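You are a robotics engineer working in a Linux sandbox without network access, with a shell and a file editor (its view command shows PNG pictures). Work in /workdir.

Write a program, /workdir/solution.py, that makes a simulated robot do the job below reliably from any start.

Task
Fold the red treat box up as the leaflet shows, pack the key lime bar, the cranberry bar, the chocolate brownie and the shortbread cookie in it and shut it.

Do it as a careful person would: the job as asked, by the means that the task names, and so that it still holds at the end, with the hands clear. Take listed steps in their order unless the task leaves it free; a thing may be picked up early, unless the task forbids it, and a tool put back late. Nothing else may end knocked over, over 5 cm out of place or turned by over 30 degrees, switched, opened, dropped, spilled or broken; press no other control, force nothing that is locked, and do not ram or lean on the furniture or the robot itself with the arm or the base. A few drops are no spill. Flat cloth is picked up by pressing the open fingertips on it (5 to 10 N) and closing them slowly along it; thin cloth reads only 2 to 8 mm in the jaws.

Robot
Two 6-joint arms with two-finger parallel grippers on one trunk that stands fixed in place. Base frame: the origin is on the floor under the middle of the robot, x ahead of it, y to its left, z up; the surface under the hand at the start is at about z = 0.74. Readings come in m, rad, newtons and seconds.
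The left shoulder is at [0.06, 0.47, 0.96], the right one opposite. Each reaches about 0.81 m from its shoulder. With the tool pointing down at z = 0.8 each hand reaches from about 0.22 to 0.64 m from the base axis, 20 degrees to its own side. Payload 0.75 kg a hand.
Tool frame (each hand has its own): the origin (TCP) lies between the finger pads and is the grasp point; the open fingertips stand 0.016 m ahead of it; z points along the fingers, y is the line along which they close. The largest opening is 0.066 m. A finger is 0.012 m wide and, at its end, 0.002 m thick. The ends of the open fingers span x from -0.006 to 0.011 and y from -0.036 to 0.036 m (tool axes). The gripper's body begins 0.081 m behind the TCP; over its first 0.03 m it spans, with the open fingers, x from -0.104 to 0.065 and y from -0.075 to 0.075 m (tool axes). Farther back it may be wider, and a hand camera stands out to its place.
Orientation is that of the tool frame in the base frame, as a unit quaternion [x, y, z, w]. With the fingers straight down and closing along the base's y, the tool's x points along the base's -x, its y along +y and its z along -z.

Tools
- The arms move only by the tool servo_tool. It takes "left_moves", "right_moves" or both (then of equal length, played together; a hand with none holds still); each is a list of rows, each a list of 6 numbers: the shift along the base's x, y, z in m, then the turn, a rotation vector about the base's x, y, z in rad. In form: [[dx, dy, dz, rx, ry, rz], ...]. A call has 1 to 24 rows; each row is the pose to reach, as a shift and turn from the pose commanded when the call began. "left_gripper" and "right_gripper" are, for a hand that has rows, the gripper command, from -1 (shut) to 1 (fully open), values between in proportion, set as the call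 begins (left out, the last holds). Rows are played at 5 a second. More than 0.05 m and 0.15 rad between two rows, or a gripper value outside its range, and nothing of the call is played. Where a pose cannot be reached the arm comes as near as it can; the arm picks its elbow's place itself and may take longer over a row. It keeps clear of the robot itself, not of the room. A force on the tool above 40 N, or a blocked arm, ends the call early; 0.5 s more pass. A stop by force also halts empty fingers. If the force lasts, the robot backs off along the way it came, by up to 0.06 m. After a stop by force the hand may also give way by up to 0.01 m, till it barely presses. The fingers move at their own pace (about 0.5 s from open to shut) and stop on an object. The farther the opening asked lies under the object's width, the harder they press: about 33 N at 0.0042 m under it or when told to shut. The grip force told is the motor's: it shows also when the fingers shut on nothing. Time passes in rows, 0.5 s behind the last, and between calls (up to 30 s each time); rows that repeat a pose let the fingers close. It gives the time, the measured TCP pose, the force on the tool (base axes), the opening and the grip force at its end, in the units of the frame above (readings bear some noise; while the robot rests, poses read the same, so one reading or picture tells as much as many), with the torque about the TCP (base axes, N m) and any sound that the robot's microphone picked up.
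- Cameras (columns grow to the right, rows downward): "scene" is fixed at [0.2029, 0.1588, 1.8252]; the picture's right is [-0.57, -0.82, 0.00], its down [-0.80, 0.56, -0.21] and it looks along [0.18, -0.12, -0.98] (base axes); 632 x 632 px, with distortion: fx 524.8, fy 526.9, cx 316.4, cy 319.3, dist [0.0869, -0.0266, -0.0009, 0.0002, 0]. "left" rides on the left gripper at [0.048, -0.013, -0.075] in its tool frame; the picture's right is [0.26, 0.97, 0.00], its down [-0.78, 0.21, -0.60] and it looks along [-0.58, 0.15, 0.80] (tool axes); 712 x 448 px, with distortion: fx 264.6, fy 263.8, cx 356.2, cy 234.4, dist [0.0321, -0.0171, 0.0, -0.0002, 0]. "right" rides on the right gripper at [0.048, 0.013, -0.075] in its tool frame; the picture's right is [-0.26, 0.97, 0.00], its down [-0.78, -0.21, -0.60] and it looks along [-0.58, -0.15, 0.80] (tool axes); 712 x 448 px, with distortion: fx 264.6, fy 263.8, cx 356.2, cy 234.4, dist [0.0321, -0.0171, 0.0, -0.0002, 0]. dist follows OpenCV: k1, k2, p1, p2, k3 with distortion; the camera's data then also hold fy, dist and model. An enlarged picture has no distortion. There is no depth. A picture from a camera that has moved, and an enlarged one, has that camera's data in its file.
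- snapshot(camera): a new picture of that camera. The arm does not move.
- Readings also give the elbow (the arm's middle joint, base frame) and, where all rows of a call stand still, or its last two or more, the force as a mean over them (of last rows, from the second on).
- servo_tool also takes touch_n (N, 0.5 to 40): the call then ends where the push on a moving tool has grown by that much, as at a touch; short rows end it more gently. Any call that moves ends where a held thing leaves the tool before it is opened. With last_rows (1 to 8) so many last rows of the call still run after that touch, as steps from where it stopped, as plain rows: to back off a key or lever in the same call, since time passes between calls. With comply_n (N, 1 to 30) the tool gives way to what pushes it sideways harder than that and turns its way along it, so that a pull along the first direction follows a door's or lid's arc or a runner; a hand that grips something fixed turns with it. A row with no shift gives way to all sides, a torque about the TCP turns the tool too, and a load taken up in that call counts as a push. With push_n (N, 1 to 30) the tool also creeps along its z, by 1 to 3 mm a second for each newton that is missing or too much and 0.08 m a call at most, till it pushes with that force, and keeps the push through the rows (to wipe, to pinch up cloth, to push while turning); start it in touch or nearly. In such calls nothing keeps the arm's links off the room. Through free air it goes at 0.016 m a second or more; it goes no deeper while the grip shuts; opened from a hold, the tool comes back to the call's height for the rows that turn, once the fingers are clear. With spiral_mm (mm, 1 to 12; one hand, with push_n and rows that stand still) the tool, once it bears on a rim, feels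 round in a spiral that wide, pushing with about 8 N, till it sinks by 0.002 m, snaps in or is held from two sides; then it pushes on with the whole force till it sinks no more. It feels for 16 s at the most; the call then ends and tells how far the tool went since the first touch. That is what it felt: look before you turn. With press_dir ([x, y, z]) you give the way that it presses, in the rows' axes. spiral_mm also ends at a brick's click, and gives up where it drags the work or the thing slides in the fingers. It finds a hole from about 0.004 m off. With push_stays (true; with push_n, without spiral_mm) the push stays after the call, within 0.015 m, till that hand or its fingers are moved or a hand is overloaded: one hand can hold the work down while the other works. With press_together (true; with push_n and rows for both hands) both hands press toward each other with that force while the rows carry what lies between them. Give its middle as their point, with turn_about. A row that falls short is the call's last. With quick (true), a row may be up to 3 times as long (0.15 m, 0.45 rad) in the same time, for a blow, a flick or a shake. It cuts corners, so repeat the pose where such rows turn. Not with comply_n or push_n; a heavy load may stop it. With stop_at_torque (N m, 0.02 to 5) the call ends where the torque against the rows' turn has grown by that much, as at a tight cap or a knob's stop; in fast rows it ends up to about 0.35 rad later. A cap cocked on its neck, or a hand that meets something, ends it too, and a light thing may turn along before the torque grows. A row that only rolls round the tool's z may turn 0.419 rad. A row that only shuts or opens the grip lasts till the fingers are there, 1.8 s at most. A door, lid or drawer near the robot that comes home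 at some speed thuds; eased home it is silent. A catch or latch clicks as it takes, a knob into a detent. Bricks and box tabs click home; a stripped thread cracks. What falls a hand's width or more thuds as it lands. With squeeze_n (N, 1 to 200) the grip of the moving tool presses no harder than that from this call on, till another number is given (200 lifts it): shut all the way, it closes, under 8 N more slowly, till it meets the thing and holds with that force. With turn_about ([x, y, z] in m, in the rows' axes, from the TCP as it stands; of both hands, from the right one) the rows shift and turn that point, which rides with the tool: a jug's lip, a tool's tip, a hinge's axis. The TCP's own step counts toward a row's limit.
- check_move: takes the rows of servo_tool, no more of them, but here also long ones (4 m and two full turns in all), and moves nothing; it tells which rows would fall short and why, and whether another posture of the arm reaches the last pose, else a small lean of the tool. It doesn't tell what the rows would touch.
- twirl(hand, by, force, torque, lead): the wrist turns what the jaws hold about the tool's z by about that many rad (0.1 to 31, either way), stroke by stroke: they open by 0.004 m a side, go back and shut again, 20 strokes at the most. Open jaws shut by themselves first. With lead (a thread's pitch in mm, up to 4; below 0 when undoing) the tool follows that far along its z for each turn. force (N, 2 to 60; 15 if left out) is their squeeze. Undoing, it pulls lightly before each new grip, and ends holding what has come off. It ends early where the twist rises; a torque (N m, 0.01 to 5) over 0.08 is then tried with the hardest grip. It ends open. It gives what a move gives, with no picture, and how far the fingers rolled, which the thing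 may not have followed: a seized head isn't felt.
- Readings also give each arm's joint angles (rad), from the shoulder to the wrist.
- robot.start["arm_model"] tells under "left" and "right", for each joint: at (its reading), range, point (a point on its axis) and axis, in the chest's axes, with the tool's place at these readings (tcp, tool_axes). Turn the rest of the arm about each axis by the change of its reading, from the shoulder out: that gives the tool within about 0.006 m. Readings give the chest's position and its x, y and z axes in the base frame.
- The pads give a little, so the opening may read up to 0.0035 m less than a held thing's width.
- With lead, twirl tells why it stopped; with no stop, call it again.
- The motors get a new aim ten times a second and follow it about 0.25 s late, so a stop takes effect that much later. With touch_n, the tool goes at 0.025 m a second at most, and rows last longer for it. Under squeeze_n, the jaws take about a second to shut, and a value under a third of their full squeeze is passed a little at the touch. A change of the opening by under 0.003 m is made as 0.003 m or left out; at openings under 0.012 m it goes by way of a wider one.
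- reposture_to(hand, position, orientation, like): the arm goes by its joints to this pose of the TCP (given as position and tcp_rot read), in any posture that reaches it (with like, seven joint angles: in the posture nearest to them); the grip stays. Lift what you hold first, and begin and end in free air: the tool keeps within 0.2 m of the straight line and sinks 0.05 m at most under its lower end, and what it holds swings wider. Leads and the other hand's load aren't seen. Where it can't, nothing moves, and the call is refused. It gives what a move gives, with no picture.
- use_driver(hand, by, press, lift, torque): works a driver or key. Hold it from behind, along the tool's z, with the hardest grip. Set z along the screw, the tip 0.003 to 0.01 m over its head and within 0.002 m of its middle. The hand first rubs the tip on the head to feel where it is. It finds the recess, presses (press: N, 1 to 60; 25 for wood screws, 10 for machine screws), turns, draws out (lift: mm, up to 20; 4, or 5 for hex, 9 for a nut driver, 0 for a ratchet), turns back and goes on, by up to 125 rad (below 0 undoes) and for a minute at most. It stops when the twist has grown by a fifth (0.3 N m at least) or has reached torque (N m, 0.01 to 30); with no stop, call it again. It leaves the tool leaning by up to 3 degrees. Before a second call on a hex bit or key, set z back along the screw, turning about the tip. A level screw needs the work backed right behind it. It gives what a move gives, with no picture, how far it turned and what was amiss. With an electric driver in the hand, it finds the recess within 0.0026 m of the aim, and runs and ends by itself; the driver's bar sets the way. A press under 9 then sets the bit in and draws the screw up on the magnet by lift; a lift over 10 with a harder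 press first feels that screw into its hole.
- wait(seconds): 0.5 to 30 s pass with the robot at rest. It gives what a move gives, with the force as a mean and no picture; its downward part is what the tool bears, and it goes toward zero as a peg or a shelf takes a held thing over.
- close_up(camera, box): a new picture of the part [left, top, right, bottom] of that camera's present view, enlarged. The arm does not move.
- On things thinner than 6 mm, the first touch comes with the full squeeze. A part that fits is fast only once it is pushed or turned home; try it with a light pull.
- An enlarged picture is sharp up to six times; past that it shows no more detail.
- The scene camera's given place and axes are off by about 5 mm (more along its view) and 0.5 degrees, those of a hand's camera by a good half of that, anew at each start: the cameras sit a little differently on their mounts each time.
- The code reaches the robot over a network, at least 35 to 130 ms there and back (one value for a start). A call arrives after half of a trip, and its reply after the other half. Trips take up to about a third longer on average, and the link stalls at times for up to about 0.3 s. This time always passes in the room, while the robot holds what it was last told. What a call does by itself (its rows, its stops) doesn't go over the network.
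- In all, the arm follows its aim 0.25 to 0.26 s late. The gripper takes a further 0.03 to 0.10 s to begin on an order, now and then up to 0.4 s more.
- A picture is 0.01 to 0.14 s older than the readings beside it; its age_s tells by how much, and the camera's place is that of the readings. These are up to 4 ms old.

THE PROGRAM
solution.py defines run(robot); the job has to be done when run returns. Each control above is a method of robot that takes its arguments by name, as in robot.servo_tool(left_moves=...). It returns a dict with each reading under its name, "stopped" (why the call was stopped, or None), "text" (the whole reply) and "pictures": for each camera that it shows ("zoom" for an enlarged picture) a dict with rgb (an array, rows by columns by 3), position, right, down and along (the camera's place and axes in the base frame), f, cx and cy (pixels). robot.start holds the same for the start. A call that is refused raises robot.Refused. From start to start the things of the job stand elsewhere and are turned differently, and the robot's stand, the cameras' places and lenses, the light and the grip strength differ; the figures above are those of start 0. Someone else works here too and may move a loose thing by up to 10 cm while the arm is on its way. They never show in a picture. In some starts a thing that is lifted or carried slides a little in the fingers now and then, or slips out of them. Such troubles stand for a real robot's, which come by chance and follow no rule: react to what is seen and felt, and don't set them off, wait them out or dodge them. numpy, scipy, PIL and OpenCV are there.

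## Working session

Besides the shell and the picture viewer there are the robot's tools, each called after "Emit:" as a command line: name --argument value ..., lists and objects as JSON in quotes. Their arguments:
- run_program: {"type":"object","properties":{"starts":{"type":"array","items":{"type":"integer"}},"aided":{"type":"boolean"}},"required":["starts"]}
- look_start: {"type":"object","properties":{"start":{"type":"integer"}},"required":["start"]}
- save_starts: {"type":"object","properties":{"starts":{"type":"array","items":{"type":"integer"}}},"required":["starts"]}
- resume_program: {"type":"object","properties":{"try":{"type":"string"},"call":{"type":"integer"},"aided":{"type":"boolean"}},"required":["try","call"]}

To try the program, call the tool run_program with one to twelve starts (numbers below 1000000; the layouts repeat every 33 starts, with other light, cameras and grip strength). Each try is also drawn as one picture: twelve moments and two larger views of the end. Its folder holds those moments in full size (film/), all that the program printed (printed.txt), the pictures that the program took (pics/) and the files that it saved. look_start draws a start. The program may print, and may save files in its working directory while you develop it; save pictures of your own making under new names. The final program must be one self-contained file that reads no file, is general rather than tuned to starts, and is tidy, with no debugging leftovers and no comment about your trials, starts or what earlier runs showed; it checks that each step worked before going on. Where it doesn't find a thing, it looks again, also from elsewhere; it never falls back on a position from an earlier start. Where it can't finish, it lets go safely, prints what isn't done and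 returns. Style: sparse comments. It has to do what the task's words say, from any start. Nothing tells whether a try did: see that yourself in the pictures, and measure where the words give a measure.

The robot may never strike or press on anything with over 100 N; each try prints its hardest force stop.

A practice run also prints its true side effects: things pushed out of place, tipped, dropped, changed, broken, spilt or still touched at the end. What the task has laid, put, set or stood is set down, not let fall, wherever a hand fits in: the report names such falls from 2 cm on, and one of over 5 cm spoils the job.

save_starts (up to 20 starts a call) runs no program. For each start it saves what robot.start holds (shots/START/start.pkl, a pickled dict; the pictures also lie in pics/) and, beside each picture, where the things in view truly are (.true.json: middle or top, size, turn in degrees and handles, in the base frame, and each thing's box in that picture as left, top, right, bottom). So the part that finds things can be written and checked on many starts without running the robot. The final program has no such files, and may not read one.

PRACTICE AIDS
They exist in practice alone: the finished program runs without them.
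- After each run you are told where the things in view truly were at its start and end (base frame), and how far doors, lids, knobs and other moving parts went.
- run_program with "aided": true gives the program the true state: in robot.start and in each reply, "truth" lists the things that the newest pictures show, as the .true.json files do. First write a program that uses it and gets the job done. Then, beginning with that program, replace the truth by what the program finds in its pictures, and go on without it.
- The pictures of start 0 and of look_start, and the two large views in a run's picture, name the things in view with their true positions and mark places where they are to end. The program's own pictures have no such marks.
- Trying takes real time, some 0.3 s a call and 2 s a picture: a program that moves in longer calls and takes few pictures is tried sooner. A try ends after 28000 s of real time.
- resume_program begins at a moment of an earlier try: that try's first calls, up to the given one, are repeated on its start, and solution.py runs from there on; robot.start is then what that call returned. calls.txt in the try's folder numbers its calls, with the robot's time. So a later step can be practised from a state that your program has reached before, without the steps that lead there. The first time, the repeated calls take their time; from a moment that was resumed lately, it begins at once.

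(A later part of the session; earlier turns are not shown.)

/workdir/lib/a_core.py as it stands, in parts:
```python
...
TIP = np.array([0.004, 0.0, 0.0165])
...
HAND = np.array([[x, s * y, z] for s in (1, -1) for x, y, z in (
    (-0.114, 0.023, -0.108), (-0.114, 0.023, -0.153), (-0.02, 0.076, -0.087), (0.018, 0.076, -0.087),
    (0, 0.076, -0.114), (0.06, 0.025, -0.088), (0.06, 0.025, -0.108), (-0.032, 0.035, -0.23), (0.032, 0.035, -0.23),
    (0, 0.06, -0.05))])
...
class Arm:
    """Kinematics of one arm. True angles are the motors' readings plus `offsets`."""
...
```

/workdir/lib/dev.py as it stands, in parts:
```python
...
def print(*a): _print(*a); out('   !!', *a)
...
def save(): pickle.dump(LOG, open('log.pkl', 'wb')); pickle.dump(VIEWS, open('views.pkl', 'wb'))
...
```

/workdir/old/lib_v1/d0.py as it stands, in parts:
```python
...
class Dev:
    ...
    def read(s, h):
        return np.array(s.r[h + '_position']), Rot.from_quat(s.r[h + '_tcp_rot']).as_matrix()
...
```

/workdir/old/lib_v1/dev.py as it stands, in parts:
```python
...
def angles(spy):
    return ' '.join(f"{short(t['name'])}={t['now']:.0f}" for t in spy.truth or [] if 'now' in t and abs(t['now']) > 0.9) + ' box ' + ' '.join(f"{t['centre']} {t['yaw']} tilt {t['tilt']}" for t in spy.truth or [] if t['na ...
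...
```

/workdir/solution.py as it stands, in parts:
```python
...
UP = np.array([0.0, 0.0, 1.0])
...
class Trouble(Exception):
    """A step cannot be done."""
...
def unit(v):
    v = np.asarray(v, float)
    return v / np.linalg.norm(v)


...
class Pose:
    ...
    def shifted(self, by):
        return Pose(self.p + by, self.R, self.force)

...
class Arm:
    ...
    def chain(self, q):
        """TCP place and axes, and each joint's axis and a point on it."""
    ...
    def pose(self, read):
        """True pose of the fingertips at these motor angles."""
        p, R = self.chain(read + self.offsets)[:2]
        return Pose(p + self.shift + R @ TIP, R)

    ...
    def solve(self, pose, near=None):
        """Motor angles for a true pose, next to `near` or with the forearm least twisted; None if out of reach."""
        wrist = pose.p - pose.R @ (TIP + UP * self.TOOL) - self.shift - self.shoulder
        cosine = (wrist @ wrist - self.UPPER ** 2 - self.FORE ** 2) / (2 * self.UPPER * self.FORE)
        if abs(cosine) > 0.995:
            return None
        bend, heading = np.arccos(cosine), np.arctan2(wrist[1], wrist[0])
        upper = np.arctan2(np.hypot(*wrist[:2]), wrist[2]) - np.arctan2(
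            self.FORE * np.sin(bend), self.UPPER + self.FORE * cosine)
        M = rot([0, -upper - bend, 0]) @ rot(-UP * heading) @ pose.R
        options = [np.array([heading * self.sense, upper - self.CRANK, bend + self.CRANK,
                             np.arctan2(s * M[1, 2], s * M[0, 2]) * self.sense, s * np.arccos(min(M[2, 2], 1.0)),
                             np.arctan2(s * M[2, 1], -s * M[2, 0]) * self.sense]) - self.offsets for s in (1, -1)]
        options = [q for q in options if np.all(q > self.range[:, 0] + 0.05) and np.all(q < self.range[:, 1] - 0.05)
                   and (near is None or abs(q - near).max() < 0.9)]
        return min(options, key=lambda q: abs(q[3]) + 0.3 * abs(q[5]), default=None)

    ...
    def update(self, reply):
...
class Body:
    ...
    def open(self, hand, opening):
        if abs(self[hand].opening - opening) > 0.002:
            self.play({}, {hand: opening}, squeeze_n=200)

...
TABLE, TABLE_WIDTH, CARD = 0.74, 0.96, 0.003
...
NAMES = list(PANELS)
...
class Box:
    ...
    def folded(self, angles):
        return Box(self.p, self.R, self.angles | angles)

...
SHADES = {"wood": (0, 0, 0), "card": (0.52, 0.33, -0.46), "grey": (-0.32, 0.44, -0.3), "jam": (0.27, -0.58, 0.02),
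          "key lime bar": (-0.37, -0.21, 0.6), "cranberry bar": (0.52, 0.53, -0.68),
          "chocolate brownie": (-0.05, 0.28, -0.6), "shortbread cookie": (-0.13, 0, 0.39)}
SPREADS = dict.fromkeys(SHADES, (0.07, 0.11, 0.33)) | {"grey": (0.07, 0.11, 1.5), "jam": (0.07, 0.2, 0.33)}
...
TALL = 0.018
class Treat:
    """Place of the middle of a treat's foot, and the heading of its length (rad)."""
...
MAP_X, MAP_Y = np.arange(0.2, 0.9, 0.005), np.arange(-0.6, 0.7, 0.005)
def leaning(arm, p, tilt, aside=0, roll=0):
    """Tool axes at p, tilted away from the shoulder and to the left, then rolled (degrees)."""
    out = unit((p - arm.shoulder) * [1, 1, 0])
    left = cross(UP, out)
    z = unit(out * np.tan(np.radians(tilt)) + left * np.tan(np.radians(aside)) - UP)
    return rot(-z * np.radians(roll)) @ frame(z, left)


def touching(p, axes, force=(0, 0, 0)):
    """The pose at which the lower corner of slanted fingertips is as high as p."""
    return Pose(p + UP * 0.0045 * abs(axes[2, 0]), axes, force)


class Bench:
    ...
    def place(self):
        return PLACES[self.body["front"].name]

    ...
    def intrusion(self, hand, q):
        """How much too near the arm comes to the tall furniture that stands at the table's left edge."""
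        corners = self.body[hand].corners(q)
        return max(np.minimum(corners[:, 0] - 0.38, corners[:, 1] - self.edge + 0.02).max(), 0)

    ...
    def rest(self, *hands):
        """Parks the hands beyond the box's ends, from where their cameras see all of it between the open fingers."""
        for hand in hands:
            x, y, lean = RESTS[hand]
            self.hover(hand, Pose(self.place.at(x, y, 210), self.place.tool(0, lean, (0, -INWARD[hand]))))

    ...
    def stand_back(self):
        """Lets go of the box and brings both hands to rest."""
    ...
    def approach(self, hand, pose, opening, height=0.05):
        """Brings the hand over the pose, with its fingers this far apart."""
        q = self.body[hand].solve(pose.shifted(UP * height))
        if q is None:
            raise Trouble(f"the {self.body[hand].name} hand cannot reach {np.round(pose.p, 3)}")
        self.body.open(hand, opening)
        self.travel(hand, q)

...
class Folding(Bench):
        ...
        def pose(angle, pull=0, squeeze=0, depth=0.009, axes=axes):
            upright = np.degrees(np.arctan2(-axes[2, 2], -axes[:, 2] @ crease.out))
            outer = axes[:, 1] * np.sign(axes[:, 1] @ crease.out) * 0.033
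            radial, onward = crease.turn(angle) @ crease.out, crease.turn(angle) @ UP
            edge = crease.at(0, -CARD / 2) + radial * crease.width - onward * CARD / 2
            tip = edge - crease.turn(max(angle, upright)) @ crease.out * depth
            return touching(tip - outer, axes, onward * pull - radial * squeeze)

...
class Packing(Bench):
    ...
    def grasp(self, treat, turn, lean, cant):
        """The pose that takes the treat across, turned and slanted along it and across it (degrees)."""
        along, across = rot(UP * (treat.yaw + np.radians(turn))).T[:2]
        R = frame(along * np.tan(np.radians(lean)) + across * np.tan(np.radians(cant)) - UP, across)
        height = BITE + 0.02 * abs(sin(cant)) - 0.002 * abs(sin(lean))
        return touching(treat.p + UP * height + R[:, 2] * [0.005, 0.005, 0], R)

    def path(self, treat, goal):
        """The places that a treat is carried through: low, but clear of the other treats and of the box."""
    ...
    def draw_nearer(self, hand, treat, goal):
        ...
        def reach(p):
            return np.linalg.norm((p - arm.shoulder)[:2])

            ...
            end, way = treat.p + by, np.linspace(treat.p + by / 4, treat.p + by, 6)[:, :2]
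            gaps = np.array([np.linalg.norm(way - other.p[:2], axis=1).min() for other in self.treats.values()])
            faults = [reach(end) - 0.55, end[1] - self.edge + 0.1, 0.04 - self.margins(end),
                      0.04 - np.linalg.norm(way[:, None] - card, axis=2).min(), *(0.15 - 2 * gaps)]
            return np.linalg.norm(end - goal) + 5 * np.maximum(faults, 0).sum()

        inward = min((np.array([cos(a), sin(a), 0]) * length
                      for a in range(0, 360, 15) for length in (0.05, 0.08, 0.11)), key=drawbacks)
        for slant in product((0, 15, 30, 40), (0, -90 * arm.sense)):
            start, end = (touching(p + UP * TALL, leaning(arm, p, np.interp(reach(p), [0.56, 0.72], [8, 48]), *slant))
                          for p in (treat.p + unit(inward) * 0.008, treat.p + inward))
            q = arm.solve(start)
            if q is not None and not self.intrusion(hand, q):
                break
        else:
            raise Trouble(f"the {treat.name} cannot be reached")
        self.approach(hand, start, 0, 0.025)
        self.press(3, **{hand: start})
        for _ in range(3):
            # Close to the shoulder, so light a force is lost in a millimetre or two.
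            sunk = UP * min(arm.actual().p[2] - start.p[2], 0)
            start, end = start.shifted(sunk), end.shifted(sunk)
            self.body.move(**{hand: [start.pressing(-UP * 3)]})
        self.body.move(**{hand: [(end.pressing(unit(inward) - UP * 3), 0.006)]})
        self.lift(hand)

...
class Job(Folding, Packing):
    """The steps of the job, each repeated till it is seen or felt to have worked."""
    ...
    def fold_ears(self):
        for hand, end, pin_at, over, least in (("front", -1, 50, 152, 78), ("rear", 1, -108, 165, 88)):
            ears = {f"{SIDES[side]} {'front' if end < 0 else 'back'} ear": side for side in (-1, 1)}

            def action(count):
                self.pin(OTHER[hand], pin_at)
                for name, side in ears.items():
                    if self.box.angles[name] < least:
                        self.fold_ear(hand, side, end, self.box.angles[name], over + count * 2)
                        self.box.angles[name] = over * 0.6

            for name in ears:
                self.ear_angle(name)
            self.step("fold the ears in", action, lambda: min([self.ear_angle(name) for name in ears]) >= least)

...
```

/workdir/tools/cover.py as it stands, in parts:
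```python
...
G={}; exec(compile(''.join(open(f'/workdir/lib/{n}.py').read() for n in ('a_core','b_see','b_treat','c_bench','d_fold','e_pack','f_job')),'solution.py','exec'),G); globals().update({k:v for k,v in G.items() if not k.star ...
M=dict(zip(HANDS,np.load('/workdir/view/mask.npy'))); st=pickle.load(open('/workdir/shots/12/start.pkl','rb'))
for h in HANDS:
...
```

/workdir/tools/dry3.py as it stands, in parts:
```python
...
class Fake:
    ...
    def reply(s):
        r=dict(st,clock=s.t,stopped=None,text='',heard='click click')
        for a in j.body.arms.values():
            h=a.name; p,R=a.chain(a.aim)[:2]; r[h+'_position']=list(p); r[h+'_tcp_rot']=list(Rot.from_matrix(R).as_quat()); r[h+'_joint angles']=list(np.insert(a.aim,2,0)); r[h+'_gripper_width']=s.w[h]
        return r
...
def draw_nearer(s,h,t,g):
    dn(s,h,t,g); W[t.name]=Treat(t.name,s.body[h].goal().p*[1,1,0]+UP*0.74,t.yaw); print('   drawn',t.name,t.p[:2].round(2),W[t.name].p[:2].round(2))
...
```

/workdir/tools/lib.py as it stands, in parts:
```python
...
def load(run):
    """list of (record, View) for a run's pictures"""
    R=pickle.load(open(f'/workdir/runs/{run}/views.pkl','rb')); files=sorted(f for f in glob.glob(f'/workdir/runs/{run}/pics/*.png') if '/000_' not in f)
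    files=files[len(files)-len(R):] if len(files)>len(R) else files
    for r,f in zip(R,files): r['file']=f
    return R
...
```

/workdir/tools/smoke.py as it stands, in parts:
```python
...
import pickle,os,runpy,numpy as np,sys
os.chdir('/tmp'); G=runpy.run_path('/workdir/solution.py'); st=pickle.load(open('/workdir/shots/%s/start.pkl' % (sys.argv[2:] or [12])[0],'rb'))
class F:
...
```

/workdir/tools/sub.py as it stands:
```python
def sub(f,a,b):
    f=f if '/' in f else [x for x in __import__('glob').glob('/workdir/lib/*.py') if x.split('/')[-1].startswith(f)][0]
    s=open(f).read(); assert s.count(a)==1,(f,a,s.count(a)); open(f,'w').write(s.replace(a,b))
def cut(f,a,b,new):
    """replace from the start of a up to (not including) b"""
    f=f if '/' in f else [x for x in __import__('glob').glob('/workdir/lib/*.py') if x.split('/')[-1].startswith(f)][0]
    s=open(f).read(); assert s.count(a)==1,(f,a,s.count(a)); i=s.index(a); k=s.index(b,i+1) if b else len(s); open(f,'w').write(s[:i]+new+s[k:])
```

View /workdir/view/s87.png

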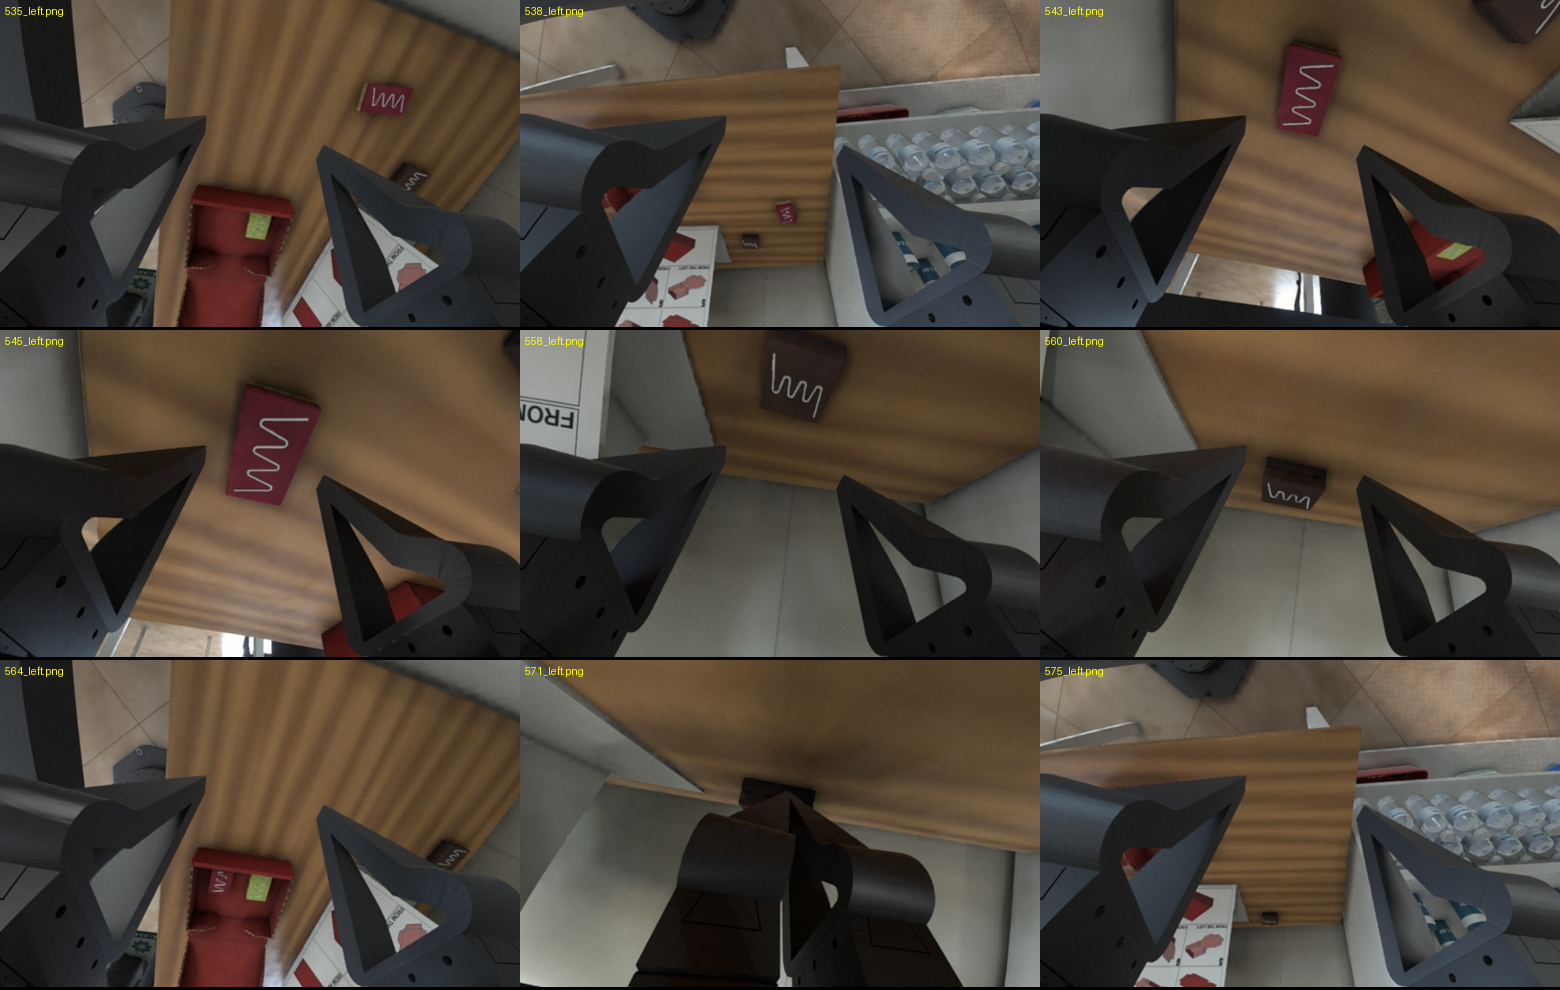

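```bash
cd /workdir && python3 - <<'EOF'
import sys
sys.path.insert(0,'tools')
from sub import sub
sub('a_', '''        options = [q for q in options if np.all(q > self.range[:, 0] + 0.05) and np.all(q < self.range[:, 1] - 0.05)
                   and (near is None or abs(q - near).max() < 0.9)]
''', '''        low, high = (self.range + [0.05, -0.05]).T
        # On its way, the arm may come down right to the shoulder's stop.
        high[1] += 0 if near is None else 0.06
        options = [q for q in options if np.all((low < q) & (q < high)) and (near is None or abs(q - near).max() < 0.9)]
''')
sub('e_', '''        for slant in product((0, 15, 30, 40), (0, -90 * arm.sense)):
            start, end = (touching(p + UP * TALL, leaning(arm, p, np.interp(reach(p), [0.56, 0.72], [8, 48]), *slant))
                          for p in (treat.p + unit(inward) * 0.008, treat.p + inward))
            q = arm.solve(start)
            if q is not None and not self.intrusion(hand, q):
                break
        else:
            raise Trouble(f"the {treat.name} cannot be reached")
        self.approach(hand, start, 0, 0.025)
''', '''        # At arm's length the hand leans flatter, makes do with the treat's near edge and has less angle to spare.
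        options = [(0.008, 0.05, 48, slant) for slant in product((0, 15, 30, 40), (0, -90 * arm.sense))]
        options += [(*pair, 54, ()) for pair in np.linspace((0.008, 0.05), (treat.width / 2 - 0.005, 0.005), 8)]
        for short, spare, tilt, slant in options:
            start, end = (touching(p + UP * TALL, leaning(arm, p, np.interp(reach(p), [0.56, 0.72], [8, tilt]), *slant))
                          for p in (treat.p + unit(inward) * short, treat.p + inward))
            q = arm.solve(start, arm.solve(start.shifted(UP * 0.035)))
            if q is not None and q[1] < arm.range[1, 1] - spare and not self.intrusion(hand, q):
                break
        else:
            raise Trouble(f"the {treat.name} cannot be reached")
        self.approach(hand, start, 0, 0.035)
''')
sub('f_', '''        for hand, end, pin_at, over, least in (("front", -1, 50, 152, 78), ("rear", 1, -108, 165, 88)):
''', '''        for hand, end, pin_at, over, least in (("front", -1, 50, {-1: 152, 1: 152}, 78),
                                               ("rear", 1, -108, {-1: 169, 1: 165}, 88)):
''')
sub('f_', '''self.box.angles[name], over + count * 2)
                        self.box.angles[name] = over * 0.6
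''', '''self.box.angles[name], min(over[side] + count * 2, 173))
                        self.box.angles[name] = over[side] * 0.6
''')
EOF
./mk; awk 'length>120' solution.py; cat > /tmp/draw.py <<'EOF'
import sys,os
sys.argv=['x','12','none']
src=open('/workdir/tools/dry3.py').read()
import pickle,numpy as np
G={}; exec(compile(open('/workdir/solution.py').read(),'s','exec'),G); globals().update({k:v for k,v in G.items() if not k.startswith('__')})
from scipy.spatial.transform import Rotation as Rot
st=pickle.load(open('/workdir/shots/12/start.pkl','rb'))
class Fake:
    Refused=RuntimeError; start=st
    def reply(s):
        r=dict(st,stopped=None)
        for a in j.body.arms.values():
            h=a.name; p,R=a.chain(a.aim)[:2]; r[h+'_position']=list(p); r[h+'_tcp_rot']=list(Rot.from_matrix(R).as_quat()); r[h+'_joint angles']=list(np.insert(a.aim,2,0))
        return r
    def reposture_to(s,hand,like,**k): j.body['front'].aim=np.delete(like,2); return s.reply()
    def servo_tool(s,**k):
        a=j.body['front']; L.append((a.aim.copy(),a.pose(a.aim).p)); return s.reply()
for off in ([0]*6,[0,0.03,0,0,0,0],[0,-0.03,0,0,0,0]):
  for name,xy in (('cranberry bar',(0.769,0.24)),('chocolate brownie',(0.801,0.257)),('chocolate brownie',(0.76,0.25)),('cranberry bar',(0.722,0.178)),('chocolate brownie',(0.79,0.36))):
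    j=Job(Fake()); L=[]; j.body['front'].offsets=np.array(off,float); j.table[(MAP_X>0.3)&(MAP_X<0.84),:]=1; j.table[:,MAP_Y>0.48]=0; j.edge=0.48
    j.box=j.place.folded({n:90 for n in NAMES}); j.rest('front'); L.clear()
    j.treats={'shortbread cookie':Treat('shortbread cookie',[0.5,-0.3,TABLE]),name:Treat(name,[*xy,TABLE],1.5)}
    try:
        j.draw_nearer('front',j.treats.pop(name),np.array([0.5,0.36,TABLE])); j.stand_back()
        q,p=max(L,key=lambda l:l[0][1]); print(off[1],name[:4],xy,'q',q.round(2),'at',p.round(3),'end',L[-3][1].round(3) if len(L)>3 else '')
    except Trouble as e: print(off[1],name[:4],xy,'FAIL',e)
EOF
python3 /tmp/draw.py
```

```text
0 cran (0.769, 0.24) q [ 0.31  1.15  0.9  -0.    0.15  0.  ] at [0.761 0.242 0.762] end [0.663 0.268 0.76 ]
0 choc (0.801, 0.257) FAIL the chocolate brownie cannot be reached
0 choc (0.76, 0.25) q [ 0.3   1.12  0.89 -0.    0.29 -0.  ] at [0.752 0.252 0.761] end [0.654 0.278 0.76 ]
0 cran (0.722, 0.178) q [ 0.41  1.08  0.96  0.    0.28 -0.  ] at [0.715 0.182 0.761] end [0.627 0.233 0.76 ]
0 choc (0.79, 0.36) q [ 0.15  1.14  0.84  0.    0.32 -0.  ] at [0.782 0.36  0.761] end [0.68 0.36 0.76]
0.03 cran (0.769, 0.24) q [ 0.31  1.15  0.76 -0.    0.36  0.  ] at [0.761 0.242 0.761] end [0.663 0.268 0.76 ]
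0.03 choc (0.801, 0.257) q [ 0.28  1.2   0.72 -0.    0.25  0.  ] at [0.784 0.262 0.762] end [0.695 0.285 0.761]
0.03 choc (0.76, 0.25) q [ 0.3   1.09  0.89 -0.    0.29 -0.  ] at [0.752 0.252 0.761] end [0.654 0.278 0.76 ]
0.03 cran (0.722, 0.178) q [ 0.41  1.05  0.96  0.    0.28 -0.  ] at [0.715 0.182 0.761] end [0.627 0.233 0.76 ]
0.03 choc (0.79, 0.36) q [ 0.15  1.11  0.84  0.    0.32 -0.  ] at [0.782 0.36  0.761] end [0.68 0.36 0.76]
-0.03 cran (0.769, 0.24) q [ 0.31  1.17  0.91 -0.    0.15  0.  ] at [0.76  0.242 0.762] end [0.663 0.268 0.76 ]
-0.03 choc (0.801, 0.257) FAIL the chocolate brownie cannot be reached
-0.03 choc (0.76, 0.25) q [ 0.3   1.15  0.89 -0.    0.29 -0.  ] at [0.752 0.252 0.761] end [0.654 0.278 0.76 ]
-0.03 cran (0.722, 0.178) q [ 0.41  1.11  0.96  0.    0.28 -0.  ] at [0.715 0.182 0.761] end [0.627 0.233 0.76 ]
-0.03 choc (0.79, 0.36) q [0.15 1.15 0.96 0.   0.12 0.  ] at [0.782 0.36  0.762] end [0.68 0.36 0.76]
```

```bash
cd /workdir && awk 'NR>=60 && NR<=175 {printf "%s %s %s; ", $1,$2,substr($4,1,4)}' runs/075_start194/calls.txt; grep -n -i "stop" runs/075_start194/calls.txt | head; ls runs/075_start194/pics | grep png | awk -F_ '$1>=60 && $1<=200' | tr '\n' ' '
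```

```text
60 70.0 repo; 61 70.1 snap; 62 72.4 repo; 63 74.1 repo; 64 75.0 repo; 65 76.2 serv; 66 77.9 repo; 67 79.0 serv; 68 80.5 repo; 69 82.3 serv; 70 87.3 serv; 71 89.2 serv; 72 91.1 repo; 73 92.3 serv; 74 93.9 repo; 75 95.9 serv; 76 95.9 snap; 77 96.0 snap; 78 97.6 serv; 79 99.5 repo; 80 100.6 serv; 81 102.3 repo; 82 104.1 serv; 83 105.4 serv; 84 107.4 serv; 85 109.3 repo; 86 110.9 serv; 87 112.6 repo; 88 114.6 serv; 89 114.7 snap; 90 114.8 snap; 91 117.2 repo; 92 118.8 repo; 93 120.7 repo; 94 122.3 repo; 95 124.2 repo; 96 125.8 repo; 97 127.7 repo; 98 129.3 repo; 99 131.3 repo; 100 131.4 snap; 101 133.4 serv; 102 133.4 snap; 103 135.4 serv; 104 140.1 serv; 105 145.3 serv; 106 146.3 serv; 107 147.4 serv; 108 149.0 serv; 109 150.8 repo; 110 152.6 serv; 111 154.7 repo; 112 154.7 snap; 113 156.5 serv; 114 156.6 snap; 115 158.4 serv; 116 163.3 serv; 117 168.7 serv; 118 170.5 serv; 119 171.7 serv; 120 173.2 serv; 121 174.8 repo; 122 176.2 serv; 123 177.5 serv; 124 179.3 repo; 125 180.7 serv; 126 181.5 serv; 127 182.2 serv; 128 183.0 serv; 129 187.0 serv; 130 188.5 serv; 131 190.3 repo; 132 191.8 serv; 133 193.4 repo; 134 193.5 snap; 135 195.5 repo; 136 195.5 snap; 137 197.6 repo; 138 198.5 repo; 139 200.2 repo; 140 201.1 repo; 141 201.1 snap; 142 202.3 repo; 143 204.0 repo; 144 204.9 repo; 145 206.8 repo; 146 206.8 snap; 147 208.8 serv; 148 208.9 snap; 149 210.7 serv; 150 215.5 serv; 151 220.4 serv; 152 221.2 serv; 153 222.3 serv; 154 223.9 serv; 155 225.3 repo; 156 226.7 serv; 157 228.8 repo; 158 228.9 snap; 159 230.7 serv; 160 230.8 snap; 161 232.6 serv; 162 237.6 serv; 163 242.9 serv; 164 243.7 serv; 165 244.6 serv; 166 245.8 serv; 167 247.3 serv; 168 249.0 repo; 169 250.2 serv; 170 251.8 repo; 171 251.8 snap; 172 253.7 serv; 173 253.8 snap; 174 255.6 serv; 175 259.8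 serv; 060_right.png 061_left.png 063_right.png 066_right.png 072_left.png 091_right.png 092_left.png 107_right.png 108_left.png 120_left.png 123_left.png 135_right.png 137_right.png 161_right.png 163_right.png 168_left.png 174_left.png 176_left.png 188_right.png 190_right.png 
```

View /workdir/runs/075_start194/film.png

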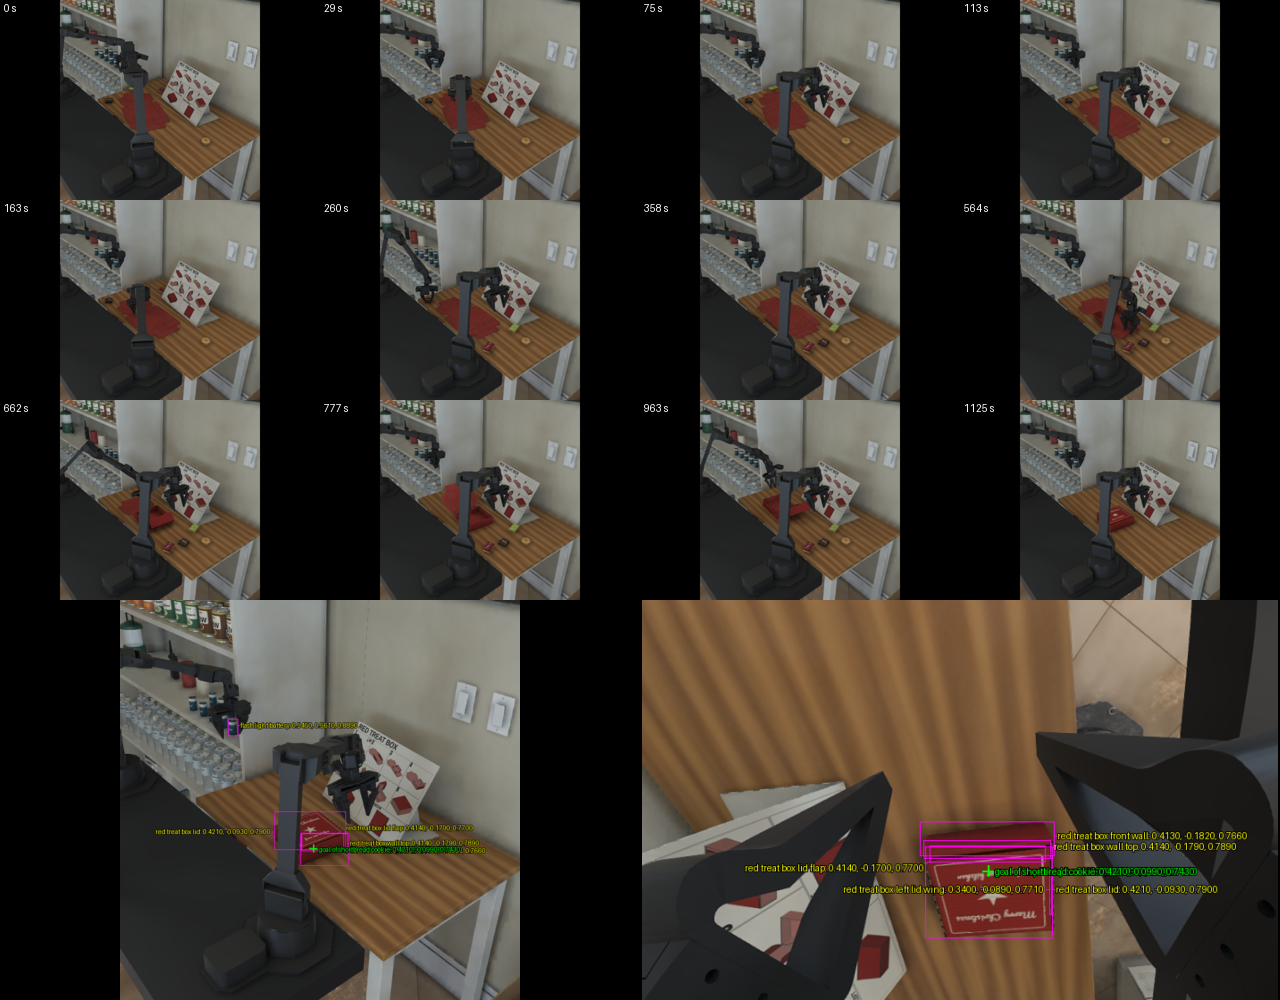

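```bash
cd /workdir && cat > /tmp/reach.py <<'EOF'
import pickle,numpy as np
G={}; exec(compile(open('/workdir/solution.py').read(),'s','exec'),G); globals().update({k:v for k,v in G.items() if not k.startswith('__')})
st=pickle.load(open('/workdir/shots/12/start.pkl','rb')); a=Arm('left',st); print(a.shoulder, TIP)
u=unit(np.array([0.74,-0.21,0]))
for tilt in (54,57,60):
  for d in (0.745,0.75,0.753,0.756,0.759,0.762):
    p=a.shoulder*[1,1,0]+u*d+UP*(TABLE+TALL); P=touching(p,leaning(a,p,tilt)); up=a.solve(P.shifted(UP*0.035)); q=a.solve(P,np.array([0.28,1.15,0.8,0,0.2,0]))
    print(tilt,d,None if up is None else up.round(3),None if q is None else q.round(3), round((P.p+HAND@P.R.T)[:,2].min()-TABLE,3))
print(np.hypot(0.801-a.shoulder[0],0.257-a.shoulder[1]))
EOF
python3 /tmp/reach.py; grep -n "^SAG\|^BAND\|^STIFF" -A1 lib/a_core.py; grep -h "calibrate front" runs/074_*/dev.txt | cut -c1-220 | head -12
```

```text
[0.06 0.47 0.96] [0.004  0.     0.0165]
54 0.745 [ 0.277  1.107  0.854 -0.     0.238  0.   ] [ 0.277  1.183  0.822 -0.     0.194  0.   ] 0.025
54 0.75 [ 0.277  1.133  0.801 -0.     0.266  0.   ] [ 0.277  1.21   0.766 -0.     0.223  0.   ] 0.025
54 0.753 [ 0.277  1.149  0.767  0.     0.283 -0.   ] [ 0.277  1.227  0.73  -0.     0.242  0.   ] 0.025
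54 0.756 [ 0.277  1.167  0.73  -0.     0.302 -0.   ] None 0.025
54 0.759 None None 0.025
54 0.762 None None 0.025
57 0.745 [ 0.277  1.094  0.912  0.     0.14  -0.   ] [ 0.277  1.173  0.877  0.     0.097 -0.   ] 0.019
57 0.75 [ 0.277  1.118  0.864  0.     0.165 -0.   ] [ 0.277  1.197  0.826  0.     0.123 -0.   ] 0.019
57 0.753 [ 0.277  1.133  0.833  0.     0.181 -0.   ] [ 0.277  1.212  0.794  0.     0.141 -0.   ] 0.019
57 0.756 [ 0.277  1.148  0.801  0.     0.198 -0.   ] [ 0.277  1.229  0.759  0.     0.159 -0.   ] 0.019
57 0.759 [ 0.277  1.165  0.767  0.     0.215 -0.   ] None 0.019
57 0.762 None None 0.019
60 0.745 [ 0.277  1.088  0.961 -0.     0.046  0.   ] [ 0.277  1.169  0.922 -0.     0.004  0.   ] 0.014
60 0.75 [ 0.277  1.11   0.915 -0.     0.069  0.   ] [ 0.277  1.191  0.874 -0.     0.029  0.   ] 0.014
60 0.753 [ 0.277  1.123  0.887 -0.     0.084  0.   ] [ 0.277  1.205  0.844 -0.     0.045  0.   ] 0.014
60 0.756 [ 0.277  1.138  0.857 -0.     0.1    0.   ] [ 0.277  1.22   0.813 -0.     0.062  0.   ] 0.014
60 0.759 [ 0.277  1.153  0.826  0.     0.116 -0.   ] None 0.014
60 0.762 [ 0.277  1.168  0.793 -0.     0.133  0.   ] None 0.014
0.7710058365537839
81:STIFFNESS = np.array([120.0, 265.0, 227.0, 40.0, 120.0, 10.4])
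82:SAG = np.array([[0, 3.46, -2.65, -0.9, -2.3, 0], [0, 2.2, 4.22, 6.2, 13.4, 0]]) / 1000
83:BAND = np.array([[5.8, 3.35, 10.7, 5.2, 3.3, 7.4], [0, 1.48, -0.4, 4.0, -1.5, 0]]) / 1000
84-
c30 t39 calibrate front True [ 3.   2.4  4.1 10.2  4.3  2.3  2.2  1.5  2.3  1.6] [-0.3 -0.3 -0.5  1.6  1.4  4.2] [-16.   2.  -4.]
c26 t33 calibrate front True [4.2 1.5 0.8 6.6 2.7 1.4 0.6 1.4 1.7 2.1] [-0.2 -0.1  0.5 -1.3  2.9 -0.4] [ -6. -10.  -2.]
c30 t39 calibrate front True [1.3 0.9 2.2 3.8 1.3 1.3 2.  0.9 2.1 1.8] [-0.5 -0.7  0.5  3.   0.5 -1. ] [ 9.  9. -5.]
c30 t38 calibrate front True [3.2 1.2 3.1 2.  1.6 1.  1.8 1.5 2.9 1.6] [-1.7 -0.3  0.3  3.9 -3.6  2.8] [-14. -10.  -2.]
c32 t37 calibrate front True [1.9 2.  1.4 2.8 2.1 1.1 1.6 1.5 2.9 1.5] [ 1.2 -0.5  0.9 -4.2 -1.5  0.3] [ 4.  7. -3.]
c28 t35 calibrate front True [1.4 1.7 0.9 2.4 1.9 1.  2.5 1.4 3.7 1.2] [ 1.5 -0.3  0.4 -4.8  0.8  3.9] [-6. -9. -4.]
c32 t42 calibrate front True [2.9 2.5 3.3 7.  1.  1.9 2.1 1.4 4.  2.5] [-0.3 -0.4  0.2  1.8 -2.6  0.6] [-9. -8. -3.]
c33 t40 calibrate front True [1.2 1.1 1.2 2.6 2.3 1.2 0.7 1.6 0.6 2. ] [ 0.5 -0.3  0.7 -1.8 -0.4  0.3] [-0.  0. -2.]
c30 t37 calibrate front True [0.8 1.6 1.  1.2 1.8 2.5 0.8 1.1 1.6 1.3] [ 0.7  0.1 -0.4 -2.4  0.7  1.9] [-7. -2. -2.]
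c32 t41 calibrate front True [1.3 1.8 1.1 2.7 2.7 1.3 0.9 2.2 1.9 1.9] [ 0.3 -0.3  0.8 -1.8 -0.4  0.2] [ 7.  5. -2.]
c30 t38 calibrate front True [1.  2.4 4.3 8.6 2.6 0.9 0.7 1.5 7.8 1.5] [ 1.6 -0.3  0.8 -7.  -0.6  1.1] [-9. -5. -4.]
c28 t37 calibrate front True [1.2 1.4 3.8 6.7 1.8 2.7 2.6 1.5 7.3 2.3] [-1.4 -0.2 -0.1  3.2  2.5  0.3] [ 2. -5. -2.]
```

```bash
cd /workdir && grep -l "could not" runs/0[67]*/printed.txt | while read f; do echo "$f: $(grep -c 'could not' $f) $(tail -1 $f | cut -c1-70)"; done; grep -n "class Trouble" -B1 -A12 lib/a_core.py; python3 - <<'EOF'
import sys
sys.path.insert(0,'tools')
from sub import sub
sub('e_', '''        options += [(*pair, 54, ()) for pair in np.linspace((0.008, 0.05), (treat.width / 2 - 0.005, 0.005), 8)]
''', '''        options += [(*row, ()) for row in np.linspace((0.008, 0.05, 53), (treat.width / 2 - 0.005, 0.005, 58), 8)]
''')
sub('e_', '''        """How often a treat was not seen where it should be from over such a grasp."""
''', '''        """How often no look at the treat was to be had from over such a grasp."""
''')
sub('e_', '''        self.approach(hand, grasp, 0.066, 0.08)
        view = self.view(hand)
''', '''        try:
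            self.approach(hand, grasp, 0.066, 0.08)
        except Trouble:
            self.blind.append(grasp)
            raise
        view = self.view(hand)
''')
EOF
./mk; awk 'length>120' solution.py; python3 /tmp/draw.py
```

```text
runs/061_start40/printed.txt: 1 STOPPED pack could not pack the shortbread cookie
runs/062_start23/printed.txt: 1 Stopped: could not shut the lid. Not done: shut the box.
runs/065_start23/printed.txt: 1 STOPPED shut could not shut the lid
runs/067_start128/printed.txt: 1 STOPPED shut could not shut the lid
runs/067_start56/printed.txt: 1 STOPPED pack could not pack the key lime bar
runs/067_start95/printed.txt: 1 STOPPED get_ready could not pass the cranberry bar over
runs/069_start89/printed.txt: 1 DONE shut c671 t1200
runs/073_start10/printed.txt: 1 STOPPED fold_lid could not prise up the near wing
runs/073_start23/printed.txt: 1 STOPPED fold_lid could not prise up the near wing
runs/073_start29/printed.txt: 9 STOPPED fold_lid could not prise up the far wing
runs/073_start62/printed.txt: 9 STOPPED fold_lid could not prise up the far wing
runs/073_start7/printed.txt: 9 STOPPED fold_lid could not prise up the far wing
runs/074_start7/printed.txt: 5 STOPPED fold_lid could not stand the lid up
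runs/075_start71/printed.txt: 1 Stopped: could not pack the cranberry bar. Not done: pack the treats, 
runs/075_start78/printed.txt: 9 Stopped: could not prise up the near wing. Not done: fold the lid's wi
runs/075_start87/printed.txt: 1 Stopped: could not pack the chocolate brownie. Not done: pack the trea
17-
18:class Trouble(Exception):
19-    """A step cannot be done."""
20-
21-
22-class Slip(Trouble):
23-    """What the fingers held has left them."""
24-
25-
26-class Refusal(Trouble):
27-    """The robot would not make a move."""
28-
29-
30-def sin(degrees):
0 cran (0.769, 0.24) q [ 0.31  1.15  0.88 -0.    0.19  0.  ] at [0.761 0.242 0.762] end [0.663 0.268 0.76 ]
0 choc (0.801, 0.257) q [ 0.28  1.2   0.82  0.    0.1  -0.  ] at [0.783 0.262 0.762] end [0.695 0.285 0.761]
0 choc (0.76, 0.25) q [ 0.3   1.12  0.89 -0.    0.29 -0.  ] at [0.752 0.252 0.761] end [0.654 0.278 0.76 ]
0 cran (0.722, 0.178) q [ 0.41  1.08  0.96  0.    0.28 -0.  ] at [0.715 0.182 0.761] end [0.627 0.233 0.76 ]
0 choc (0.79, 0.36) q [ 0.15  1.14  0.84  0.    0.32 -0.  ] at [0.782 0.36  0.761] end [0.68 0.36 0.76]
0.03 cran (0.769, 0.24) q [ 0.31  1.15  0.76 -0.    0.36  0.  ] at [0.761 0.242 0.761] end [0.663 0.268 0.76 ]
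0.03 choc (0.801, 0.257) q [ 0.28  1.2   0.76 -0.    0.17  0.  ] at [0.786 0.261 0.762] end [0.695 0.285 0.761]
0.03 choc (0.76, 0.25) q [ 0.3   1.09  0.89 -0.    0.29 -0.  ] at [0.752 0.252 0.761] end [0.654 0.278 0.76 ]
0.03 cran (0.722, 0.178) q [ 0.41  1.05  0.96  0.    0.28 -0.  ] at [0.715 0.182 0.761] end [0.627 0.233 0.76 ]
0.03 choc (0.79, 0.36) q [ 0.15  1.11  0.84  0.    0.32 -0.  ] at [0.782 0.36  0.761] end [0.68 0.36 0.76]
-0.03 cran (0.769, 0.24) q [ 0.31  1.17  0.9  -0.    0.16  0.  ] at [0.76  0.242 0.762] end [0.663 0.268 0.76 ]
-0.03 choc (0.801, 0.257) FAIL the chocolate brownie cannot be reached
-0.03 choc (0.76, 0.25) q [ 0.3   1.15  0.89 -0.    0.29 -0.  ] at [0.752 0.252 0.761] end [0.654 0.278 0.76 ]
-0.03 cran (0.722, 0.178) q [ 0.41  1.11  0.96  0.    0.28 -0.  ] at [0.715 0.182 0.761] end [0.627 0.233 0.76 ]
-0.03 choc (0.79, 0.36) q [ 0.15  1.15  0.95 -0.    0.15  0.  ] at [0.782 0.36  0.762] end [0.68 0.36 0.76]
```

```bash
cd /workdir && for f in runs/07[234]_*/dev.txt; do awk -v f=$f '/TIP THE BOX/{t=1} /SET THE BOX ON/{t=0} t&&/SLIDE THE BOX/{n++; if(n<3){print f": "prev; getline; while($0!~/box\(/){getline}; print "     -> "$0}} /box\(/{prev=$0}' $f | cut -c1-200; done; awk 'NR>=1380 && NR<=1426 {printf "%s %s %s; ", $1,$2,substr($4,1,4)}' runs/075_start78/calls.txt; python3 - <<'EOF'
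from PIL import Image, ImageDraw
import glob,os
fs=sorted(glob.glob('/workdir/runs/075_start78/pics/*_right.png'),key=lambda f:int(os.path.basename(f).split('_')[0]))
fs=[f for f in fs if int(os.path.basename(f).split('_')[0])>=390]
sel=fs[:14]+fs[14::14][:4]+fs[-2:]
W=Image.new('RGB',(5*300,4*300))
for i,f in enumerate(sel):
    im=Image.open(f).convert('RGB').crop((270,148,570,448)); ImageDraw.Draw(im).text((5,5),os.path.basename(f),fill='yellow'); W.paste(im,(i%5*300,i//5*300))
W.save('/workdir/view/s78.png')
EOF
```

```text
runs/072_start59/dev.txt:    c359 t648 box(-14,-13,1.8) mm0.029 [95,95|33,0] ns=90 fs=90 nfe=90 front=89 top=95 inner=84 flap=16 nw=15 fw=13 err(2,2,0.2) tilt33
     ->    c373 t672 box(-8,-7,1.5) mm0.027 [95,95|33,0] ns=90 fs=90 nfe=90 front=89 top=95 inner=84 flap=16 nw=15 fw=13 err(-0,1,0.5) tilt33
runs/073_start10/dev.txt:    c347 t643 box(-11,-14,3.1) mm0.031 [95,95|33,0] ns=90 fs=92 nfe=90 ffe=90 front=89 top=94 inner=85 flap=17 err(0,1,0.4) tilt33
     ->    c361 t667 box(-8,-6,1.5) mm0.028 [95,95|33,0] ns=90 fs=92 nfe=90 ffe=90 front=89 top=94 inner=85 flap=17 err(-1,1,-0.1) tilt33
runs/073_start10/dev.txt:    c375 t692 box(-9,-8,1.8) mm0.029 [95,95|33,0] ns=90 fs=92 nfe=90 ffe=90 front=89 top=94 inner=85 flap=17 err(-1,1,-0.4) tilt33
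     ->    c389 t715 box(-6,-5,1.3) mm0.029 [95,95|33,0] ns=90 fs=92 nfe=90 ffe=90 front=89 top=94 inner=85 flap=17 err(-1,1,0.1) tilt33
runs/073_start14/dev.txt:    c371 t687 box(-15,-6,2.1) mm0.020 [95,95|33,0] ns=90 fs=92 nfe=90 ffe=90 front=89 top=95 inner=84 flap=15 err(1,1,0.2) tilt33
     ->    c385 t711 box(-6,-3,2.4) mm0.022 [95,95|33,0] ns=90 fs=92 nfe=90 ffe=90 front=89 top=95 inner=84 flap=15 err(-1,0,0.0) tilt33
runs/073_start23/dev.txt:    c351 t670 box(-1,-16,-1.4) mm0.029 [95,95|33,0] ns=90 fs=90 nfe=90 ffe=90 front=89 top=95 inner=84 flap=17 fw=9 err(0,1,0.4) tilt33
     ->    c365 t693 box(-6,-2,-1.8) mm0.029 [95,95|32,0] ns=90 fs=90 nfe=90 ffe=90 front=89 top=95 inner=84 flap=17 fw=9 err(-0,-1,-0.2) tilt32
runs/073_start23/dev.txt:    c410 t780 box(-6,-6,-2.4) mm0.030 [95,95|32,0] ns=90 fs=90 nfe=90 ffe=90 front=89 top=95 inner=84 flap=16 fw=22 err(-0,-1,0.4) tilt32
     ->    c424 t804 box(-6,-5,-2.3) mm0.030 [95,95|32,0] ns=90 fs=90 nfe=90 ffe=90 front=89 top=95 inner=84 flap=16 fw=22 err(-1,0,0.4) tilt32
runs/073_start26/dev.txt:    c372 t693 box(-19,-1,2.4) mm0.036 [95,95|33,0] ns=90 nfe=90 ffe=90 front=89 top=95 inner=84 flap=17 nw=15 fw=97 err(2,2,0.7) tilt33
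     ->    c386 t717 box(-2,-1,2.0) mm0.033 [95,95|32,0] ns=90 fs=91 nfe=90 ffe=90 front=89 top=95 inner=84 flap=17 fw=97 err(1,2,0.1) tilt32
runs/073_start29/dev.txt:    c537 t955 box(-5,8,-2.6) mm0.035 [95,95|0,28] ns=91 nfe=90 ffe=90 front=89 top=95 inner=84 lid=-2 flap=15 err(-1,0,0.0)
     ->    c546 t967 box(-1,-1,-1.9) mm0.033 [95,95|0,31] ns=91 nfe=90 ffe=90 front=90 top=95 inner=84 lid=-2 flap=15 err(-0,0,0.3)
runs/073_start29/dev.txt:    c588 t1032 box(-1,11,-2.3) mm0.034 [95,95|0,28] ns=91 nfe=90 ffe=90 front=89 top=95 inner=84 lid=-2 flap=15 err(-0,1,-0.4)
     ->    c597 t1044 box(0,-0,-1.4) mm0.039 [95,95|0,31] ns=91 nfe=90 ffe=90 front=90 top=95 inner=84 flap=15 err(-0,0,-0.2)
runs/073_start62/dev.txt:    c467 t873 box(-8,0,-3.5) mm0.037 [95,95|0,30] ns=91 nfe=90 ffe=90 front=89 top=95 inner=84 lid=-2 flap=18 err(-1,0,-0.3)
     ->    c476 t886 box(0,-3,-3.4) mm0.029 [95,95|0,32] fs=91 nfe=90 ffe=90 front=90 top=95 inner=84 lid=-2 flap=18 err(-1,0,0.6)
runs/073_start62/dev.txt:    c518 t955 box(-1,10,-3.5) mm0.031 [95,95|0,29] fs=91 nfe=90 ffe=90 front=89 top=95 inner=84 lid=-2 flap=18 err(-1,0,-0.3)
     ->    c527 t968 box(1,-1,-2.9) mm0.037 [95,95|0,32] fs=91 nfe=90 ffe=90 front=90 top=95 inner=84 flap=18 err(-1,1,0.1)
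runs/073_start7/dev.txt:    c411 t760 box(-8,-10,2.4) mm0.041 [95,95|0,30] ns=91 fs=90 nfe=90 ffe=90 front=89 top=95 inner=84 lid=-2 flap=17 err(1,-2,-0.1)
     ->    c420 t772 box(-7,-7,2.6) mm0.034 [95,95|0,33] ns=91 fs=90 nfe=90 ffe=90 front=89 top=95 inner=84 lid=-2 flap=17 err(1,-1,-0.4)
runs/073_start7/dev.txt:    c428 t784 box(-7,-4,2.9) mm0.034 [95,95|0,31] ns=91 nfe=90 ffe=90 front=89 top=95 inner=84 lid=-2 flap=17 err(1,-0,0.3)
     ->    c437 t796 box(-4,-3,3.1) mm0.034 [95,95|0,33] ns=91 nfe=90 ffe=90 front=89 top=95 inner=84 lid=-2 flap=17 err(1,-1,0.1)
runs/074_start10/dev.txt:    c370 t697 box(-4,-9,2.8) mm0.029 [95,95|33,0] ns=90 fs=92 nfe=90 ffe=90 front=90 top=95 inner=84 flap=18 err(0,1,-0.4) tilt32
     ->    c384 t721 box(-6,-3,1.4) mm0.031 [95,95|32,0] ns=90 fs=92 nfe=90 ffe=90 front=90 top=95 inner=84 flap=18 err(-0,0,0.1) tilt32
runs/074_start17/dev.txt:    c320 t621 box(-13,-9,0.2) mm0.037 [95,95|0,33] ns=90 nfe=90 ffe=90 front=89 top=95 inner=84 lid=-2 flap=15 err(-1,1,0.5)
     ->    c329 t634 box(-2,-3,0.8) mm0.049 [95,95|0,33] nfe=90 ffe=90 front=89 top=95 inner=84 flap=15 err(-0,-0,-0.1)
runs/074_start20/dev.txt:    c376 t718 box(-13,-1,-0.6) mm0.029 [95,95|33,0] ns=91 fs=90 nfe=90 ffe=90 front=89 top=95 inner=84 flap=16 err(2,1,-0.3) tilt33
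     ->    c390 t741 box(-11,-1,-0.5) mm0.027 [95,95|33,0] ns=91 fs=90 nfe=90 ffe=90 front=89 top=95 inner=84 flap=16 err(2,1,-0.3) tilt33
runs/074_start22/dev.txt:    c342 t637 box(-5,-15,-1.7) mm0.024 [95,95|33,0] ns=90 fs=90 nfe=90 ffe=90 front=90 top=95 inner=84 flap=16 fw=14 err(1,2,-0.2) tilt32
     ->    c356 t659 box(-8,-3,-1.9) mm0.025 [95,95|33,0] ns=90 fs=90 nfe=90 ffe=90 front=90 top=95 inner=84 flap=16 fw=14 err(1,1,-0.1) tilt33
runs/074_start62/dev.txt:    c497 t950 box(-11,-17,-1.6) mm0.026 [95,95|32,0] ns=91 fs=91 nfe=90 ffe=90 front=89 top=95 inner=84 flap=18 nw=14 err(-2,3,0.3) tilt32
     ->    c511 t975 box(-17,-4,1.0) mm0.027 [95,95|33,0] ns=91 nfe=90 ffe=90 front=89 top=95 inner=84 flap=18 nw=14 fw=15 err(-2,2,0.7) tilt33
1380 2495.4 serv; 1381 2495.5 snap; 1382 2495.7 snap; 1383 2497.1 serv; 1384 2499.3 repo; 1385 2500.5 serv; 1386 2502.8 repo; 1387 2505.4 serv; 1388 2508.2 serv; 1389 2510.0 serv; 1390 2512.6 serv; 1391 2514.9 repo; 1392 2516.9 serv; 1393 2519.2 repo; 1394 2520.4 serv; 1395 2520.5 snap; 1396 2520.6 snap; 1397 2522.1 serv; 1398 2524.3 repo; 1399 2525.5 serv; 1400 2527.8 repo; 1401 2530.4 serv; 1402 2533.2 serv; 1403 2535.1 serv; 1404 2537.6 serv; 1405 2539.8 repo; 1406 2541.9 serv; 1407 2544.2 repo; 1408 2545.4 serv; 1409 2545.6 snap; 1410 2545.7 snap; 1411 2547.2 serv; 1412 2549.4 repo; 1413 2550.6 serv; 1414 2552.9 repo; 1415 2555.5 serv; 1416 2558.3 serv; 1417 2560.1 serv; 1418 2562.5 serv; 1419 2564.8 repo; 1420 2566.9 serv; 1421 2569.2 repo; 1422 2570.4 serv; 1423 2570.5 snap; 1424 2570.6 snap; 1425 2570.9 snap; 1426 2571.1 snap; 
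```

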